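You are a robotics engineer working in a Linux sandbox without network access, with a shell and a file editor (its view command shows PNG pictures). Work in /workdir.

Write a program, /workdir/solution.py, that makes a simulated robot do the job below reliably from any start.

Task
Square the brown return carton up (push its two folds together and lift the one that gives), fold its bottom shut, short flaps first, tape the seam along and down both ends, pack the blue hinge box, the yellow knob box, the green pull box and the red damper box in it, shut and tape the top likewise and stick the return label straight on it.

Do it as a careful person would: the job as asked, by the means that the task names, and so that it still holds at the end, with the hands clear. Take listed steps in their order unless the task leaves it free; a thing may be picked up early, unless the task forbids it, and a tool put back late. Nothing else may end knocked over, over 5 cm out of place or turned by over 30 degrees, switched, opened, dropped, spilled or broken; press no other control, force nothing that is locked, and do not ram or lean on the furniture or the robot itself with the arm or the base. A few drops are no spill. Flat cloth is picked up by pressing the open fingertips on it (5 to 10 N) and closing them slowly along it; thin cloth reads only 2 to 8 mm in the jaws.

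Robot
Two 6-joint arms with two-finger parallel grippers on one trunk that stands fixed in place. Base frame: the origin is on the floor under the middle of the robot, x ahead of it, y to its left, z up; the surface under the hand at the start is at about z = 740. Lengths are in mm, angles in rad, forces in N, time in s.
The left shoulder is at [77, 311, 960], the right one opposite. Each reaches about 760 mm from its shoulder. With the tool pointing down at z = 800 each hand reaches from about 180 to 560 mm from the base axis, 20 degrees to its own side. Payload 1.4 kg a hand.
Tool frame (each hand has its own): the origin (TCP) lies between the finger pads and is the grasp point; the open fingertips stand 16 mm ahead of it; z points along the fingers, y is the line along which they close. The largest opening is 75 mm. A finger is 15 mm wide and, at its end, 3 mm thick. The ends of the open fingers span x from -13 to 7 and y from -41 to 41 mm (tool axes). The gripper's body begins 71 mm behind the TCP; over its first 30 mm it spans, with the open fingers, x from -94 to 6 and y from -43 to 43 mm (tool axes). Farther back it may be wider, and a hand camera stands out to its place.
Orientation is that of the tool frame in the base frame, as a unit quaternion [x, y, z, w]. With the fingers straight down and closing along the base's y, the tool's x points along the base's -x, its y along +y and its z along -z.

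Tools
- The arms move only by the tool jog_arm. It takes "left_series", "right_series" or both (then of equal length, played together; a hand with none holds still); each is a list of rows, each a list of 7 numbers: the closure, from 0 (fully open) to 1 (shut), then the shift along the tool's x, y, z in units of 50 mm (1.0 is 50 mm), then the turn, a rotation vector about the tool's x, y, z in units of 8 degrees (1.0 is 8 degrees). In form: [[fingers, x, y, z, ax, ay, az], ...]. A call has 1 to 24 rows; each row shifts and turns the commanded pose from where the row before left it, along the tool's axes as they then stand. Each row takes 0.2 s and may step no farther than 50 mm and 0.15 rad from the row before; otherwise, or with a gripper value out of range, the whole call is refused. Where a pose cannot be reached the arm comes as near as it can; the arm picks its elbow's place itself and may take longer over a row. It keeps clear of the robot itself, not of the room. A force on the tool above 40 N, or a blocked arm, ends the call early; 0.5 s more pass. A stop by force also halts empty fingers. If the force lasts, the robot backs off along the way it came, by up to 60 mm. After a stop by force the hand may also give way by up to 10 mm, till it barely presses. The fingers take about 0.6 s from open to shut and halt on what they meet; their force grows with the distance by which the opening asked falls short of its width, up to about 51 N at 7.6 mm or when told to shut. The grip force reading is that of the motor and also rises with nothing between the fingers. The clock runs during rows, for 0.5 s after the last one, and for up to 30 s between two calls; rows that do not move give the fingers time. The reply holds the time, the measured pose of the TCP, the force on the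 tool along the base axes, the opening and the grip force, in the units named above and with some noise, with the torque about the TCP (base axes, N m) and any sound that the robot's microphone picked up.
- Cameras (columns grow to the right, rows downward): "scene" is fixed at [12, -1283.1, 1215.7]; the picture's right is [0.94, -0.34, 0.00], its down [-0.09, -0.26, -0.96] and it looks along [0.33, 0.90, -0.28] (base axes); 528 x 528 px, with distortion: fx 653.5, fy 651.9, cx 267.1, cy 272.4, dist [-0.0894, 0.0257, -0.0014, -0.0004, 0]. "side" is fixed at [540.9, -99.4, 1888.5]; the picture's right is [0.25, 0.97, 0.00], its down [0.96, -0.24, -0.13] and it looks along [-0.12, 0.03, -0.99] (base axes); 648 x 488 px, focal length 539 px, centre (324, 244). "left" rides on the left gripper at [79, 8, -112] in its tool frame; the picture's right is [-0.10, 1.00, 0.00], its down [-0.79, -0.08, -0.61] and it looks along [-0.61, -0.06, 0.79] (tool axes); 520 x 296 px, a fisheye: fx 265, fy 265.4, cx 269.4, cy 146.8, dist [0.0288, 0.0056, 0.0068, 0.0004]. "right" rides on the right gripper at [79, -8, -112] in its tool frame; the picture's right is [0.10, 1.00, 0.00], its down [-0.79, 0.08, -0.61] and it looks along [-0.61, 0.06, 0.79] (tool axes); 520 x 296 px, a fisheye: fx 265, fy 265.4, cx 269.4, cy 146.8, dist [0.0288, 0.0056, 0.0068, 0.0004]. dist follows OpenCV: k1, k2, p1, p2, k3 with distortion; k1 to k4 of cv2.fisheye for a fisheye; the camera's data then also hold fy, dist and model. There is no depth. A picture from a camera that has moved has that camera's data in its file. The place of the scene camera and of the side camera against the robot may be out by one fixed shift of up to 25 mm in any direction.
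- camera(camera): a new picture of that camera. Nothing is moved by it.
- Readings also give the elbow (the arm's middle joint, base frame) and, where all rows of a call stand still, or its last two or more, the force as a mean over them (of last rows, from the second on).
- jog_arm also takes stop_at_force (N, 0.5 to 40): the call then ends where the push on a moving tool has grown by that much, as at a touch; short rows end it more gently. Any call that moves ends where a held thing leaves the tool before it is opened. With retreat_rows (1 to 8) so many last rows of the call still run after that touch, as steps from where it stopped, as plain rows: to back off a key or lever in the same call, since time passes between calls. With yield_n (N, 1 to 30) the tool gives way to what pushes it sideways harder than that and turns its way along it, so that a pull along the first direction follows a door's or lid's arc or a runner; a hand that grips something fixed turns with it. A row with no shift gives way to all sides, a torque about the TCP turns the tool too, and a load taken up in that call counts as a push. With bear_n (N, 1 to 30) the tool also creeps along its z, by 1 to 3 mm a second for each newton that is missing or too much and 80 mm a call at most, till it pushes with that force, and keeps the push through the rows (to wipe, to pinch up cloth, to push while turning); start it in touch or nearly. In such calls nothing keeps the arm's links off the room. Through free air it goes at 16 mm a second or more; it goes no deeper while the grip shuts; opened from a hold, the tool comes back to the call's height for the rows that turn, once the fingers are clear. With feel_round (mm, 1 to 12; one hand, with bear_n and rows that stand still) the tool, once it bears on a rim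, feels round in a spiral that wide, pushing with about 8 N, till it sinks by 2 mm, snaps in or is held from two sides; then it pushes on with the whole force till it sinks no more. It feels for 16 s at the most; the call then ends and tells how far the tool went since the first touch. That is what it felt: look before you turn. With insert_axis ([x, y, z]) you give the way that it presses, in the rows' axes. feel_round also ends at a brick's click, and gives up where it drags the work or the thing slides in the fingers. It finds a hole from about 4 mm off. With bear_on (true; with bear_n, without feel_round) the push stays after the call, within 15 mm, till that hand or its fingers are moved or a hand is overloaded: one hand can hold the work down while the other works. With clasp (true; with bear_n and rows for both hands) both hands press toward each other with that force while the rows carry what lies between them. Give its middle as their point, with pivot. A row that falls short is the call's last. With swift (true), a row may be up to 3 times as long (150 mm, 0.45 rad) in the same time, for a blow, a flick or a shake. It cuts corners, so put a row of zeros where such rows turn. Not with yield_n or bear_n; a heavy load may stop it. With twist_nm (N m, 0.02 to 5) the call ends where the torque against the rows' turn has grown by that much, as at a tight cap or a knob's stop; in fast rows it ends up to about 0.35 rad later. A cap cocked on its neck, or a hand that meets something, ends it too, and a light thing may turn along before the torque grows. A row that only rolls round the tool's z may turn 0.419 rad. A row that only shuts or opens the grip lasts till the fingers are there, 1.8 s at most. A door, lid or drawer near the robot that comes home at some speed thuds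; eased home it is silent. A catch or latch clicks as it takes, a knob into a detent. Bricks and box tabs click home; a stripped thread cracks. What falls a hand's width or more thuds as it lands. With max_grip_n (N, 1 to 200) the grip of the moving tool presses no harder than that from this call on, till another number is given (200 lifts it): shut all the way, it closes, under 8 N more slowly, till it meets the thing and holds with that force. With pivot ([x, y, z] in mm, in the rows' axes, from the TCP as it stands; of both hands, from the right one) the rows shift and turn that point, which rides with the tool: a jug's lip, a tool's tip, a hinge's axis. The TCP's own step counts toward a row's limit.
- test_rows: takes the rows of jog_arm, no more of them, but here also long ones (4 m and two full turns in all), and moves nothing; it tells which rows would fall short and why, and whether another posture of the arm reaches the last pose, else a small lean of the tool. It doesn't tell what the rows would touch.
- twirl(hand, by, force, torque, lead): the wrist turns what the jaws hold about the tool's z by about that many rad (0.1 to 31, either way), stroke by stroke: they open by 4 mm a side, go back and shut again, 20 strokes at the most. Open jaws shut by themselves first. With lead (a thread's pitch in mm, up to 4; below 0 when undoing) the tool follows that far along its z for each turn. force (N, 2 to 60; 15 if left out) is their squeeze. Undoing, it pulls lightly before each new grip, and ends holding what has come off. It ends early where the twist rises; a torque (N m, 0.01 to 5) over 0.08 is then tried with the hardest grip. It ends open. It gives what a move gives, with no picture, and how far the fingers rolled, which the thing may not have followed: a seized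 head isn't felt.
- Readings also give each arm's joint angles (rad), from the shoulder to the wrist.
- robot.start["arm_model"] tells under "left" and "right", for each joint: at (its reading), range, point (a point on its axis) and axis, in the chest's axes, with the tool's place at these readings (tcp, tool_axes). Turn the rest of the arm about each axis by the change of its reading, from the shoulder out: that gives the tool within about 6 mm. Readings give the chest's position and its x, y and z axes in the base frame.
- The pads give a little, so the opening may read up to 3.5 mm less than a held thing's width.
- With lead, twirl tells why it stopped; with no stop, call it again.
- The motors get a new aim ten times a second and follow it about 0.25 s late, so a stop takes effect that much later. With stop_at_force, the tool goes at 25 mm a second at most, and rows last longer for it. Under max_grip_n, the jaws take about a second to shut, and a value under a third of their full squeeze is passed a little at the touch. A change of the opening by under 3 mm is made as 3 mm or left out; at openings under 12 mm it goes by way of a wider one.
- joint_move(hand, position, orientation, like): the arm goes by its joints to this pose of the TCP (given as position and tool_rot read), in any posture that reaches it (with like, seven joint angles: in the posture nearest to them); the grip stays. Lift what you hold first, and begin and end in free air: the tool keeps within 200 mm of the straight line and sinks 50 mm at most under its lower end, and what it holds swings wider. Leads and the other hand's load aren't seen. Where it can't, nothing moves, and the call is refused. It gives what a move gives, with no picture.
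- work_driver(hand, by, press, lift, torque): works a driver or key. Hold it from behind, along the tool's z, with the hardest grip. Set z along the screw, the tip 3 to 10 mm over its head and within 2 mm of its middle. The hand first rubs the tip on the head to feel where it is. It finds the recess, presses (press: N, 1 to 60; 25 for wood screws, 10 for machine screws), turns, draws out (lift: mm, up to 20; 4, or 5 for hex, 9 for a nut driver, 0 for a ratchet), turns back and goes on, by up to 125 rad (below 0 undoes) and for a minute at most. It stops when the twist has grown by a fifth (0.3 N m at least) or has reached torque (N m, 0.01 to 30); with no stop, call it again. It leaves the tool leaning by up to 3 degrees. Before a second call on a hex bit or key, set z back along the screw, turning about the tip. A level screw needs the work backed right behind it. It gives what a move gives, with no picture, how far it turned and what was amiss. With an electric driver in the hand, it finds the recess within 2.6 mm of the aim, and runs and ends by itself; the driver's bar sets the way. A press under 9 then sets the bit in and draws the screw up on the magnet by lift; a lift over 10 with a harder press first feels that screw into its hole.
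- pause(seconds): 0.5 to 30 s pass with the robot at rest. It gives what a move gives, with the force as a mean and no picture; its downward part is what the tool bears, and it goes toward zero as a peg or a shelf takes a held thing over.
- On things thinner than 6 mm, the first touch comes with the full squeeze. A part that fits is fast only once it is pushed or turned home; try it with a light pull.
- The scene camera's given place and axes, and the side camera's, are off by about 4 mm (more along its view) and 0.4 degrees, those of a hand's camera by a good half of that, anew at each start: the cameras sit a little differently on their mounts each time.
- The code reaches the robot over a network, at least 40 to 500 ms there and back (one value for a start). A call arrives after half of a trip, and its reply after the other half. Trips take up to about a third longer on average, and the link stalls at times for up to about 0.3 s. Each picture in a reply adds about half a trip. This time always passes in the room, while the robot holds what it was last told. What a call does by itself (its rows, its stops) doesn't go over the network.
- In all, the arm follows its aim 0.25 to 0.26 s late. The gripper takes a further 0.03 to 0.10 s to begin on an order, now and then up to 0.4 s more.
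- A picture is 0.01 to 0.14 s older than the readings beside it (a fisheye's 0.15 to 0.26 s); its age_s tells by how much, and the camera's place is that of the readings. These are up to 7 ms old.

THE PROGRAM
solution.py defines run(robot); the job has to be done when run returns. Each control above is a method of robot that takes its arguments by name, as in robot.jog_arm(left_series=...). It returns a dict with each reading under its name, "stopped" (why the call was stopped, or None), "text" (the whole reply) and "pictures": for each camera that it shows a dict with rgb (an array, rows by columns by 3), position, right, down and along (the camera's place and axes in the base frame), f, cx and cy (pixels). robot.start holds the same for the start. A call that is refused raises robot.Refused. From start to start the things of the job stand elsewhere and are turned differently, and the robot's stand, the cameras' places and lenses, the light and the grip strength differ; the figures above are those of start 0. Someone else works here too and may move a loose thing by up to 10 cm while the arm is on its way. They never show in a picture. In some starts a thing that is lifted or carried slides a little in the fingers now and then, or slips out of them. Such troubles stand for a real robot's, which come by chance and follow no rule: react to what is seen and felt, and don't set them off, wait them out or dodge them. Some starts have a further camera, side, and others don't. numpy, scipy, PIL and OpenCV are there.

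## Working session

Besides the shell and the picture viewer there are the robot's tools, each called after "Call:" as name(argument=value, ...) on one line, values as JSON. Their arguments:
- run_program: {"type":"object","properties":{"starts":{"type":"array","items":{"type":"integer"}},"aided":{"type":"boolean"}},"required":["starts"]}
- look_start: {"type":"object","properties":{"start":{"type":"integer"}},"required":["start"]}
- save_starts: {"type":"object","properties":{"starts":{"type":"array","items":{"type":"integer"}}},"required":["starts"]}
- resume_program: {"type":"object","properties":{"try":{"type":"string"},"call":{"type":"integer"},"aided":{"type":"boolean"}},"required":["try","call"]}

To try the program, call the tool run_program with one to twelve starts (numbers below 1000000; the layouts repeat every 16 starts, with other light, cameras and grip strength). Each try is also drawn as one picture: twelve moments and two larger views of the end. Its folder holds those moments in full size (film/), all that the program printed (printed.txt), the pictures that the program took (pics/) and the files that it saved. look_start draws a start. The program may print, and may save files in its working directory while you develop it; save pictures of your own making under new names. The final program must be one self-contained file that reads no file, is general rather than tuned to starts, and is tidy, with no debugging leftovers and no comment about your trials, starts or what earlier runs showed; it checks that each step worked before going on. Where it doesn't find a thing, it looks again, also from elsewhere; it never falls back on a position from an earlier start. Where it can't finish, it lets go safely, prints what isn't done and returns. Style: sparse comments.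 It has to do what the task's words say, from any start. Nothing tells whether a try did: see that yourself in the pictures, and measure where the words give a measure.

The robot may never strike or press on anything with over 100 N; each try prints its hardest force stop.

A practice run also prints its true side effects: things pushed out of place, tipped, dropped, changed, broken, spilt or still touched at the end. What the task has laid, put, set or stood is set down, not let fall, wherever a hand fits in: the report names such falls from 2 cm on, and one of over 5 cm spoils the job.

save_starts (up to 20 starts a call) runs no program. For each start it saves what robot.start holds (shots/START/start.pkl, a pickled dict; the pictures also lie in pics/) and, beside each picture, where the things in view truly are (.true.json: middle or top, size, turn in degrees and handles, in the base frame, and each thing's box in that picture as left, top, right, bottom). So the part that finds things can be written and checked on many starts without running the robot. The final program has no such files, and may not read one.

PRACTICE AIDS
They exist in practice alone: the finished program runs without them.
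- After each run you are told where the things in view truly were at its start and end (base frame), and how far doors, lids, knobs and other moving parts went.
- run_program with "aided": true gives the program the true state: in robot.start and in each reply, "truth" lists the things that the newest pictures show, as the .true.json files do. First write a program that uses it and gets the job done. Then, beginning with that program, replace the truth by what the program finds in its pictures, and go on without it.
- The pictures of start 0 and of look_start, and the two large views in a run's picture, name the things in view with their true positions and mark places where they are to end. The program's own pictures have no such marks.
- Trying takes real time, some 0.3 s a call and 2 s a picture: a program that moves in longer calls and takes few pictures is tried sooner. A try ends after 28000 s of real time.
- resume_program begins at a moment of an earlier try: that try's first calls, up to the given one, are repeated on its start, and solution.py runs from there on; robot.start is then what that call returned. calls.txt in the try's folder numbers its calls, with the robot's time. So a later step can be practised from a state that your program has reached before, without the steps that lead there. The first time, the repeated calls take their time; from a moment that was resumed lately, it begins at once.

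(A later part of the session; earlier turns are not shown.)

```bash
cd /workdir; ls; wc -l src/*
```

```text
__pycache__
aid.py
cal.py
cal2.py
cal3.py
cal4.py
crop.py
dev.py
dry.py
ed.py
exp_flip2.py
exp_long.py
exp_over.py
exp_square.py
exp_stand.py
exp_tape1.py
exp_tape2.py
final.py
flaplib.py
fliplib.py
fr.py
gunlib.py
la
lay.py
lb
lg
lib.py
lib0.py
ll
mk.py
mk_final.py
mm
mock.py
ov.py
pics
prog.py
runs
sheet.py
shots
sol_aid.py
solution.py
src
src_087
start0
sv.py
t.py
t10.py
t11.py
t12.py
t13.py
t14.py
t15.py
t16.py
t17.py
t18.py
t2.py
t3.py
t4.py
t5.py
t6.py
t7.py
t8.py
t9.py
tr.py
v
  176 src/a_geom.py
  154 src/b_arm.py
  180 src/c_rig.py
  264 src/d_sight.py
  103 src/e_things.py
  268 src/g_eyes.py
  338 src/h_job.py
  164 src/i_tape.py
  157 src/j_pack.py
  106 src/k_label.py
   81 src/m_work.py
 1991 total
```

```bash
cd /workdir; cat src/a_geom.py src/b_arm.py src/c_rig.py
```

```text
"""Sets up, packs, tapes and labels the return carton. Lengths in mm, angles in degrees unless they are joints."""
import re
from collections import namedtuple
from contextlib import suppress
from functools import cached_property, partial
from heapq import heappop, heappush
from itertools import combinations, groupby, islice, product

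import cv2
import numpy as np
from scipy.sparse import csr_matrix
from scipy.spatial.distance import cdist
from scipy.spatial.transform import Rotation

X, Y, Z = np.eye(3)
NONE = np.zeros(3)
rad, deg, norm = np.radians, np.degrees, np.linalg.norm


class Trouble(Exception):
    """A step did not go as planned."""


class Miss(Trouble):
    """The hand does not have the thing that it should."""


# ---------------------------------------------------------------- geometry

def vec(*a):
    return np.array(a, float)


def unit(v):
    return v / (norm(v, axis=-1, keepdims=True) + 1e-12)


def sin(a):
    return np.sin(rad(a))


def cos(a):
    return np.cos(rad(a))


def wrap(a, period=360):
    return (a + period / 2) % period - period / 2


def heading(v):
    return deg(np.arctan2(v[1], v[0]))


def spin(v):
    return Rotation.from_rotvec(v).as_matrix()


def turn(axis, angle):
    return spin(axis * rad(angle))


def rotvec(R):
    return Rotation.from_matrix(R).as_rotvec()


def frame(z, x):
    z = unit(z)
    x = unit(x - z * (z @ x))
    return np.c_[x, np.cross(z, x), z]


def down(yaw=0, lean=0, side=0):
    """Fingers down; lean tips them toward yaw, side to the left of it."""
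    return turn(Z, yaw) @ turn(X, side) @ turn(Y, -lean) @ np.diag([-1., 1, -1])


class Place(namedtuple('Place', 'p R')):
    """A frame; calling it turns own coordinates into base coordinates."""

    def __call__(self, *a):
        return self.p + np.asarray(a[0] if len(a) == 1 else a, float) @ self.R.T

    def local(self, points):
        return (points - self.p) @ self.R

    def block(self, low, high):
        low, high = vec(*low), vec(*high)
        return Place(self((low + high) / 2), self.R), (high - low) / 2

    @property
    def yaw(self):
        return heading(self.R[:, 0])


def place(x, y, z, yaw=0):
    return Place(vec(x, y, z), turn(Z, yaw))


def distance(points, block):
    middle, half = block
    d = np.abs(middle.local(points)) - half
    return norm(np.maximum(d, 0), axis=-1) + np.minimum(d.max(-1), 0)


class Aim(namedtuple('Aim', 'point R at force torque', defaults=(NONE, NONE, NONE))):
    """The tool's point `at` is to be at `point` and exert `force` there."""

    @property
    def tcp(self):
        return self.point - self.R @ self.at

    def by(self, shift):
        return self._replace(point=self.point + shift)

    def back(self, way):
        return self.by(-way * self.R[:, 2])

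    def carried(self, old, new):
        return self._replace(point=new(old.local(self.point)), R=new.R @ old.R.T @ self.R)

    def push(self, force, torque=NONE):
        return self._replace(force=force, torque=torque)

    def about(self, at):
        lever = self.R @ (self.at - at)
        return Aim(self.point - lever, self.R, at, self.force, self.torque + np.cross(lever, self.force) / 1000)


def between(a, b, step, swing, n=0):
    a = a.about(b.at)
    r = rotvec(b.R @ a.R.T)
    n = n or int(max(norm(b.point - a.point) / step, deg(norm(r)) / swing, norm(b.force - a.force) / 2) - 1e-6) + 1
    return [Aim(a.point + t * (b.point - a.point), spin(t * r) @ a.R, b.at, a.force + t * (b.force - a.force),
                a.torque + t * (b.torque - a.torque)) for t in np.arange(1, n + 1) / n]


def shortest(nodes, scale, clear):
    """A way from the first node to the second; scale turns their units into checked steps."""
    cost = cdist(nodes * scale, nodes * scale) + 2
    queue, reached = [(0, 0, [0, 0])], set()
    for _ in range(4000):
        if not queue:
            break
        _, length, path = heappop(queue)
        a, b = path[-2:]
        if b in reached or not clear(np.linspace(nodes[a], nodes[b], int(cost[a, b]))).all():
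            continue
        if b == 1:
            return nodes[path[1:]]
        reached.add(b)
        for c in set(range(len(nodes))) - reached:
            heappush(queue, (length + cost[b, c] + cost[c, 1], length + cost[b, c], path + [c]))
    return None


def ramp(*rows, step):
    """Rows filled in so that no column changes by more than its step."""
    rows = vec(*rows)
    return [row for a, b in zip(rows, rows[1:])
            for row in np.linspace(a, b, int(np.max(np.abs(b - a) / step) - 1e-6) + 2)[1:]]


def choose(options, rate, enough, least, what):
    """The first option that is good enough, or else the best."""
    best, mark = None, least
    for option in options:
        value = rate(option)
        if value >= enough:
            return option
        if value > mark:
            best, mark = option, value
    if best is None:
        raise Trouble(f'no room or reach {what}')
    return best


# ---------------------------------------------------------------- the arms

UPPER, FORE, WRIST, CRANK = 264, 252.2, 74.1, rad(13.76)
ROLL_POINT = vec(-44, 0, -166.3)
RANGE = rad(vec([-148, 173], [-88, 118], [2, 175], [-88, 88], [2, 178], [-118, 118]))
STIFFNESS = vec(80, 80, 80, 10, 10, 10)
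BACKLASH = rad(vec(.25, .45, .52, .45, .45, .43))
FLEX = rad(vec(0, .04, .04, .33, .6, 0))
TIP = vec(0, 0, 15)
OPENING = 75
FINGER_ENDS = range(9, 15)
TABLE = 740

Chain = namedtuple('Chain', 'p R points axes')


class Arm:
    def __init__(self, name, reading):
        self.name, self.sign = name, 1 if name == 'left' else -1
        self.base = vec(*reading['chest position']) + vec(60, 300 * self.sign, 0)
        self.lens = vec(79, 8 * self.sign, -112)
        self.closure, self.adrift, self.pull = 0., False, NONE
        self.tune(np.zeros(21))
        self.hold()
        self.read(reading)
        self.rebase()

    def tune(self, faults):
        self.faults = faults
        self.offset, self.mount, self.optics, tilt, shift = np.split(faults, (6, 12, 16, 18))
        self.seat = Place(self.base + shift, spin(np.r_[tilt, 0]))

    def hold(self, weight=0, centre=NONE, balls=()):
        self.weight, self.centre, self.balls = weight, centre, np.reshape(balls, (-1, 4))
        self.laden = weight > 0

    def read(self, reading):
        key = self.name + '_'
        self.told = Place(vec(*reading[key + 'position']), Rotation.from_quat(reading[key + 'tool_rot']).as_matrix())
        self.told_q = vec(*reading[key + 'joint angles'])[[0, 1, 3, 4, 5, 6]]
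        if self.name == 'left':
            self.told_q = self.told_q * vec(-1, 1, 1, 1, -1, -1) + vec(0, 0, 0, 0, np.pi, 0)
        self.opening, self.force = reading[key + 'opening'], vec(*reading[key + 'wrist_force'])

    def rebase(self):
        self.sent, self.aim, self.aim_q, self.play = self.told, Aim(*self.pose), self.q, np.zeros(6)

    def chain(self, q, told=False):
        seat = Place(self.base, np.eye(3)) if told else self.seat
        q, (ahead, left, up) = np.moveaxis(q, -1, 0)[..., None], seat.R.T
        out, across = np.cos(q[0]) * ahead + np.sin(q[0]) * left, np.cos(q[0]) * left - np.sin(q[0]) * ahead
        upper, fore, wrist = (np.sin(a) * out + np.cos(a) * up for a in (q[1], q[1] + q[2] - CRANK, q[1] + q[2] + q[3]))
        points = np.cumsum([seat.p + 0 * out, 20 * out, UPPER * upper, FORE * fore, WRIST * wrist, 0 * out], 0)
        below = np.cross(across, wrist)
        z, flank = np.sin(q[4]) * wrist + np.cos(q[4]) * across, np.sin(q[4]) * across - np.cos(q[4]) * wrist
        R = np.stack([np.cos(q[5]) * below + np.sin(q[5]) * flank, np.cos(q[5]) * flank - np.sin(q[5]) * below, z], -1)
        axes = np.stack([up + 0 * out, across, across, across, below, z], -2)
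        return Chain(points[5] - R @ ROLL_POINT, R, np.moveaxis(points, 0, -2), axes)

    def joints(self, aim):
        w = self.seat.local(aim.tcp + aim.R @ ROLL_POINT)
        q0 = np.arctan2(w[1], w[0])
        c, s = np.cos(q0), np.sin(q0)
        L = vec([c, s, 0], [-s, c, 0], [0, 0, 1]) @ self.seat.R.T @ aim.R
        pitch = np.arctan2(-L[2, 2], L[0, 2])
        out, up = np.hypot(w[0], w[1]) - 20 - WRIST * np.cos(pitch), w[2] + WRIST * np.sin(pitch)
        d = np.hypot(out, up)
        lift, bend = np.arccos(np.clip([(d ** 2 + UPPER ** 2 - FORE ** 2) / (2 * d * UPPER),
                                        (d ** 2 - UPPER ** 2 - FORE ** 2) / (2 * UPPER * FORE)], -1, 1))
        q1, q2 = np.arctan2(out, up) - lift, bend + CRANK
        below = vec(-np.sin(pitch), 0, -np.cos(pitch)) @ L
        return vec(q0, q1, q2, wrap(pitch + np.pi / 2 - q1 - q2, 2 * np.pi), np.arccos(np.clip(L[1, 2], -1, 1)),
                   np.arctan2(-below[1], below[0]))

    def leeway(self, q):
        """Degrees left to a joint's end, a straight elbow or a locked wrist."""
        q = q - self.offset
        limits = RANGE + rad(vec([0, 0], [0, 0], [20, 0], [0, 0], [6, -6], [0, 0]))
        return deg(np.minimum(q - limits[:, 0], limits[:, 1] - q)).min(-1)

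    def reach(self, *aims):
        return min(self.leeway(self.joints(a)) for a in aims)

    def levers(self, chain, point):
        return np.cross(chain.axes, point - chain.points)

    def bearing(self, chain):
        return self.levers(chain, chain.p + chain.R @ self.centre)[:, 2] * self.weight / 1000

    def sag(self, aim):
        chain = self.chain(self.joints(aim))
        return norm(self.bearing(chain) / STIFFNESS @ self.levers(chain, chain.p))

    def error(self, q):
        """True joint angles minus the motors' readings."""
        c = self.chain(q)
        links = [((c.points[1] + c.points[2]) / 2, 13.7, 1), ((c.points[2] + c.points[3]) / 2, 9.8, 2),
                 (c.points[4], 4.9, 3), (c.p + c.R @ vec(-45, 0, -100), 8.8, 5)]
        own = sum(self.levers(c, p)[:, 2] * weight * (np.arange(6) <= last) for p, weight, last in links) / 1000
        return self.offset - FLEX * (own + self.bearing(c))

    @property
    def q(self):
        return self.told_q + self.error(self.told_q)

    @property
    def pose(self):
        told, true = self.chain(self.told_q, True), self.chain(self.q)
        return Place(self.told.p + true.p - told.p, true.R @ told.R.T @ self.told.R)

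    def command(self, aim):
        """The motors' pose that brings the soft, slack arm to aim."""
        q = self.joints(aim)
        change = q - self.aim_q
        most = np.maximum(1, np.abs(self.play) - np.abs(change) / rad(3))
        self.play = np.clip(self.play + change / rad(.25), -most, most)
        self.aim, self.aim_q = aim, q
        c = self.chain(q)
        torque = self.levers(c, aim.point) @ aim.force / 1000 + c.axes @ aim.torque + self.bearing(c)
        q = q - self.error(q) + torque / STIFFNESS + BACKLASH * self.play
        return Place(*self.chain(np.clip(q, RANGE[:, 0] + .005, RANGE[:, 1] - .005), True)[:2])

    def compliance(self, point):
        levers = self.levers(self.chain(self.aim_q), point)
        return levers.T @ (levers / STIFFNESS[:, None]) / 1000

    def tipped(self, aim, angle):
        """The aim with the tool tipped away from the shoulder, which spares the wrist."""
        return aim._replace(R=turn(turn(Z, heading(aim.point - self.base)) @ Y, -angle) @ aim.R)

    def gaze(self, target, way, R):
        """The aim that has target that far from the camera, in the free part of its picture."""
        return Aim(target, R, self.lens + way * vec(-.45, -.045 * self.sign, .89))

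    def body(self, q, closure=None):
        """Centres and radii of balls that cover the arm and what it holds."""
        gap = OPENING / 2 * (1 - (self.closure if closure is None else closure))
        finger = [(0, 2, 10, 6), (-3, 3, -4, 10), (-10, 4, -24, 15), (-8, 6, -52, 15), (-34, 6, -52, 18)]
        hand = [(x, s * min(gap + y, 44 - r), z, r) for x, y, z, r in finger for s in (-1, 1)]
        hand += [(x, y, -92, 22) for x in (-15, -44, -73) for y in (-30, 0, 30)]
        hand += [(-44, 0, -128, 38), (-44, 0, -170, 42), (15, 0, -122, 14), (45, 0, -124, 14), (*self.lens - 9 * Z, 22)]
        hand = np.vstack([hand, self.balls])
        c = self.chain(q)
        shoulder, elbow, wrist = (c.points[..., i, :] for i in (1, 2, 3))
        fore = unit(wrist - elbow)
        top = np.cross(fore, c.axes[..., 1, :])
        links = [(shoulder + t * (elbow - shoulder), r) for t, r in ((.4, 36), (.7, 36), (1, 48))]
        links += [(elbow + a * fore + b * top, r) for a, b, r in ((10, 55, 48), (80, 40, 40), (135, 28, 32),
                                                                  (190, 15, 36), (FORE, 0, 42))]
        links += [(c.points[..., 4, :] - a * c.axes[..., 4, :], r) for a, r in ((0, 42), (60, 38))]
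        centres = c.p[..., None, :] + hand[:, :3] @ np.swapaxes(c.R, -1, -2)
        return np.concatenate([np.stack([p for p, _ in links], -2), centres], -2), np.r_[[r for _, r in links], hand[:, 3]]


class Rig:
    """Moves the arms in true coordinates, round what is known of the room."""

    def __init__(self, robot):
        self.robot = robot
        self.arms = self.left, self.right = Arm('left', robot.start), Arm('right', robot.start)
        self.random = np.random.default_rng(0)
        chest = place(*robot.start['chest position'])
        self.room = {'robot': [chest.block((-150, -440, -190), (160, 440, -102)),
                               chest.block((-85, -40, -100), (-5, 40, 700))],
                     'table': [chest.block((160, -900, -400), (1200, 900, TABLE - chest.p[2]))]}

    def other(self, arm):
        return self.right if arm is self.left else self.left

    def call(self, control, **args):
        try:
            reply = getattr(self.robot, control)(**args)
        except self.robot.Refused as refusal:
            raise Trouble(f'{control} was refused: {refusal}')
        if 'left_position' in reply:
            for arm in self.arms:
                arm.read(reply)
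        return reply

    def wait(self, seconds):
        self.call('pause', seconds=seconds)

    def resync(self, arm):
        """After a stop the motors' aim is not known; this sets it to where the arm is."""
        if arm.adrift:
            told = arm.told
            self.call('joint_move', hand=arm.name, position=told.p.tolist(),
                      orientation=Rotation.from_matrix(told.R).as_quat().tolist())
            arm.sent, arm.adrift = told, False

    def play(self, paths, **options):
        """Runs one list of aims for each arm in step with each other."""
        goals = [{arm: arm.command(path[min(i, len(path) - 1)]) for arm, path in paths.items()}
                 for i in range(max(map(len, paths.values())))]
        before = {arm: arm.sent for arm in self.arms}
        while goals:
            series, owed = {arm.name + '_series': [] for arm in goals[0]}, []
            while goals and len(owed) < 24:
                owed.append(goals)
                steps = {arm: np.r_[arm.sent.local(to.p) / 50, deg(rotvec(arm.sent.R.T @ to.R)) / 8]
                         for arm, to in goals[0].items()}
                n = int(max(max(norm(step[:3]) / .98, norm(step[3:]) / 1.06) for step in steps.values())) + 1
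                for arm, step in steps.items():
                    series[arm.name + '_series'].append([arm.closure, *(step / n).tolist()])
                    arm.sent = Place(arm.sent(step[:3] * 50 / n), arm.sent.R @ spin(rad(step[3:] * 8 / n)))
                goals = goals[n == 1:]
            reply = self.call('jog_arm', **series, **options)
            for arm in self.arms:
                if reply['stopped'] or any(k.startswith(arm.name) and 'out of reach' in k for k in reply):
                    arm.sent, arm.adrift = arm.told, True
            if reply['stopped']:
                let_go = re.search(r'row (\d+) \((\w+) hand\): the held thing left', reply['stopped'])
                if let_go and not getattr(self, let_go[2]).laden:
                    for arm in self.arms:
                        self.resync(arm)
                    goals = [{**before, **goal} for goal in owed[int(let_go[1]) - 1]]
                    continue
                for arm in self.arms:
                    arm.rebase()
                raise (Miss if let_go else Trouble)(reply['stopped'])

    def move(self, paths, step=40, swing=7.5, **options):
        """Straight lines through the aims; several arms reach their aims together."""
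        rows = {arm: [] for arm in paths}
        for i in range(max(map(len, paths.values()))):
            legs = {arm: between((rows[arm] or [arm.aim])[-1], path[min(i, len(path) - 1)], step, swing)
                    for arm, path in paths.items()}
            n = max(map(len, legs.values()))
            for arm, leg in legs.items():
                rows[arm] += between((rows[arm] or [arm.aim])[-1], leg[-1], step, swing, n)
        self.play(rows, **options)

    def go(self, arm, *aims, **options):
        self.move({arm: aims}, **options)

    def grip(self, arm, closure, force=200):
        arm.closure = closure
        self.play({arm: [arm.aim]}, max_grip_n=force)

    def miss(self, arm):
        return arm.aim.point - arm.pose(arm.aim.at)

    def settle(self, *arms):
        """Takes up the joints' slack in free air."""
        for _ in range(2):
            off = [arm for arm in arms if norm(self.miss(arm)) > 1.2]
            for arm in off:
                e = arm.aim_q - arm.q
                more = np.where(e * arm.play > 0, arm.play + e / BACKLASH, np.sign(e) * .8)
                arm.play = np.clip(np.where(np.abs(e) < rad(.08), arm.play, more), -4, 4)
            if off:
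                self.play({arm: [arm.aim] for arm in off})

    def follow(self, paths, free=False, gain=.6, most=12):
        """Aim by aim, with a pull that grows against the miss; if free, only across the aim's force."""
        for i in range(max(map(len, paths.values()))):
            aims = {arm: path[min(i, len(path) - 1)] for arm, path in paths.items()}
            across = {arm: np.linalg.svd([aim.force])[2][1:] if free and aim.force.any() else np.eye(3)
                      for arm, aim in aims.items()}
            pull = {arm: axes.T @ axes @ arm.pull for arm, axes in across.items()}
            self.play({arm: [aim.push(aim.force + pull[arm], aim.torque)] for arm, aim in aims.items()})
            for arm, axes in across.items():
                give = axes @ arm.compliance(arm.aim.point) @ axes.T + .3 * np.eye(len(axes))
                force = pull[arm] + gain * axes.T @ np.linalg.solve(give, axes @ self.miss(arm))
                arm.pull = force * min(1, most / (norm(force) + 1e-9))

    def gaps(self, arm, q, closure=None, skip=(), partner=None):
        """Room left between each ball of the arm and each obstacle; partner lists the other arm's aims."""
        centres, radii = arm.body(q, closure)
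        gaps = [distance(centres, block) for name, blocks in self.room.items() if name not in skip for block in blocks]
        shoulder = norm(centres - arm.base, axis=-1) - 65
        shoulder[..., :2] = 1000
        gaps.append(shoulder)
        other = self.other(arm)
        for posture in [other.q] if partner is None else map(other.joints, partner):
            balls, size = other.body(posture)
            gaps.append((cdist(centres.reshape(-1, 3), balls) - size).min(1).reshape(centres.shape[:-1]))
        return np.stack(gaps, -1) - radii[:, None]

    def ease(self, arm, aims, closure=None, skip=(), partner=(), tips=True):
        """Above 0 where all aims are in reach and clear; larger is more comfortable."""
        q = np.array([arm.joints(aim) for aim in aims])
        leeway = arm.leeway(q).min()
        if leeway < 0:
            return leeway - 100
        gaps = self.gaps(arm, q, closure, skip, partner)
        return min(2 * leeway, (gaps if tips else np.delete(gaps, FINGER_ENDS, 1)).min())

    def route(self, arm, goal, skip):
        ends = np.array([arm.q, goal])
        for margin, count in ((22, 0), (22, 120), (8, 300)):
            need = self.gaps(arm, ends, skip=skip).min(0)
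            need = np.minimum(need, np.r_[[margin] * (need.shape[1] - 1), margin + 25]) - 3

            def clear(q):
                return (self.gaps(arm, q, skip=skip) > need).all((-1, -2))

            nodes = [arm.joints(Aim(*arm.chain(q)[:2]).back(back).by(up * Z))
                     for q in ends for back, up in product((0, 50, 110), (0, 60, 140))]
            spread = self.random.choice([.1, .25, .5], (count, 1)) * vec(1, .7, .7, 1.2, 1.2, 1)
            mixed = ends[0] + np.clip(self.random.uniform(-.4, 1.4, (count, 1)), 0, 1) * (goal - ends[0])
            nodes = np.vstack([nodes, mixed + spread * self.random.normal(size=(count, 6))])
            nodes = np.vstack([ends, nodes[(arm.leeway(nodes) > 2) & clear(nodes)]])
            path = shortest(nodes, vec(2, 2, 1.5, 1, 1, .7) / .07, clear)
            if path is not None:
                return path
        raise Trouble(f'the {arm.name} arm finds no free way')

    def travel(self, arm, aim, closure=None, skip=(), pace=1., tries=3):
        """Through free air to aim, by whatever way is clear."""
        if arm.reach(aim) < -2:
            raise Trouble(f'a place is out of the {arm.name} arm\'s reach')
        if arm.adrift:
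            arm.rebase()
            self.resync(arm)
        arm.closure, arm.pull = arm.closure if closure is None else closure, NONE
        path, rows = self.route(arm, arm.joints(aim), skip), []
        for a, b in zip(path, path[1:]):
            c = arm.chain(np.linspace(a, b, 21))
            rate = max(norm(np.diff(c.p, axis=0), axis=1).max() / 46,
                       norm(np.diff(c.R, axis=0), axis=(1, 2)).max() / .195, np.abs(b - a).max() / 5)
            c = arm.chain(np.linspace(a, b, int(20 * rate / pace) + 2))
            rows += [Aim(p, R) for p, R in zip(c.p, c.R)][0 if rows else 1:]
        try:
            # A far-sagging arm counts as blocked in a long call, so it goes step by step.
            for sagging, part in groupby(rows[:-1] + [aim], lambda row: arm.sag(row) > 44):
                for some in [[row] for row in part] if sagging else [list(part)]:
                    self.play({arm: some})
        except Trouble as trouble:
            if isinstance(trouble, Miss) or tries == 1 or norm(arm.force) > 15:
                raise
            self.travel(arm, aim, closure, skip, pace / 2, tries - 1)
```

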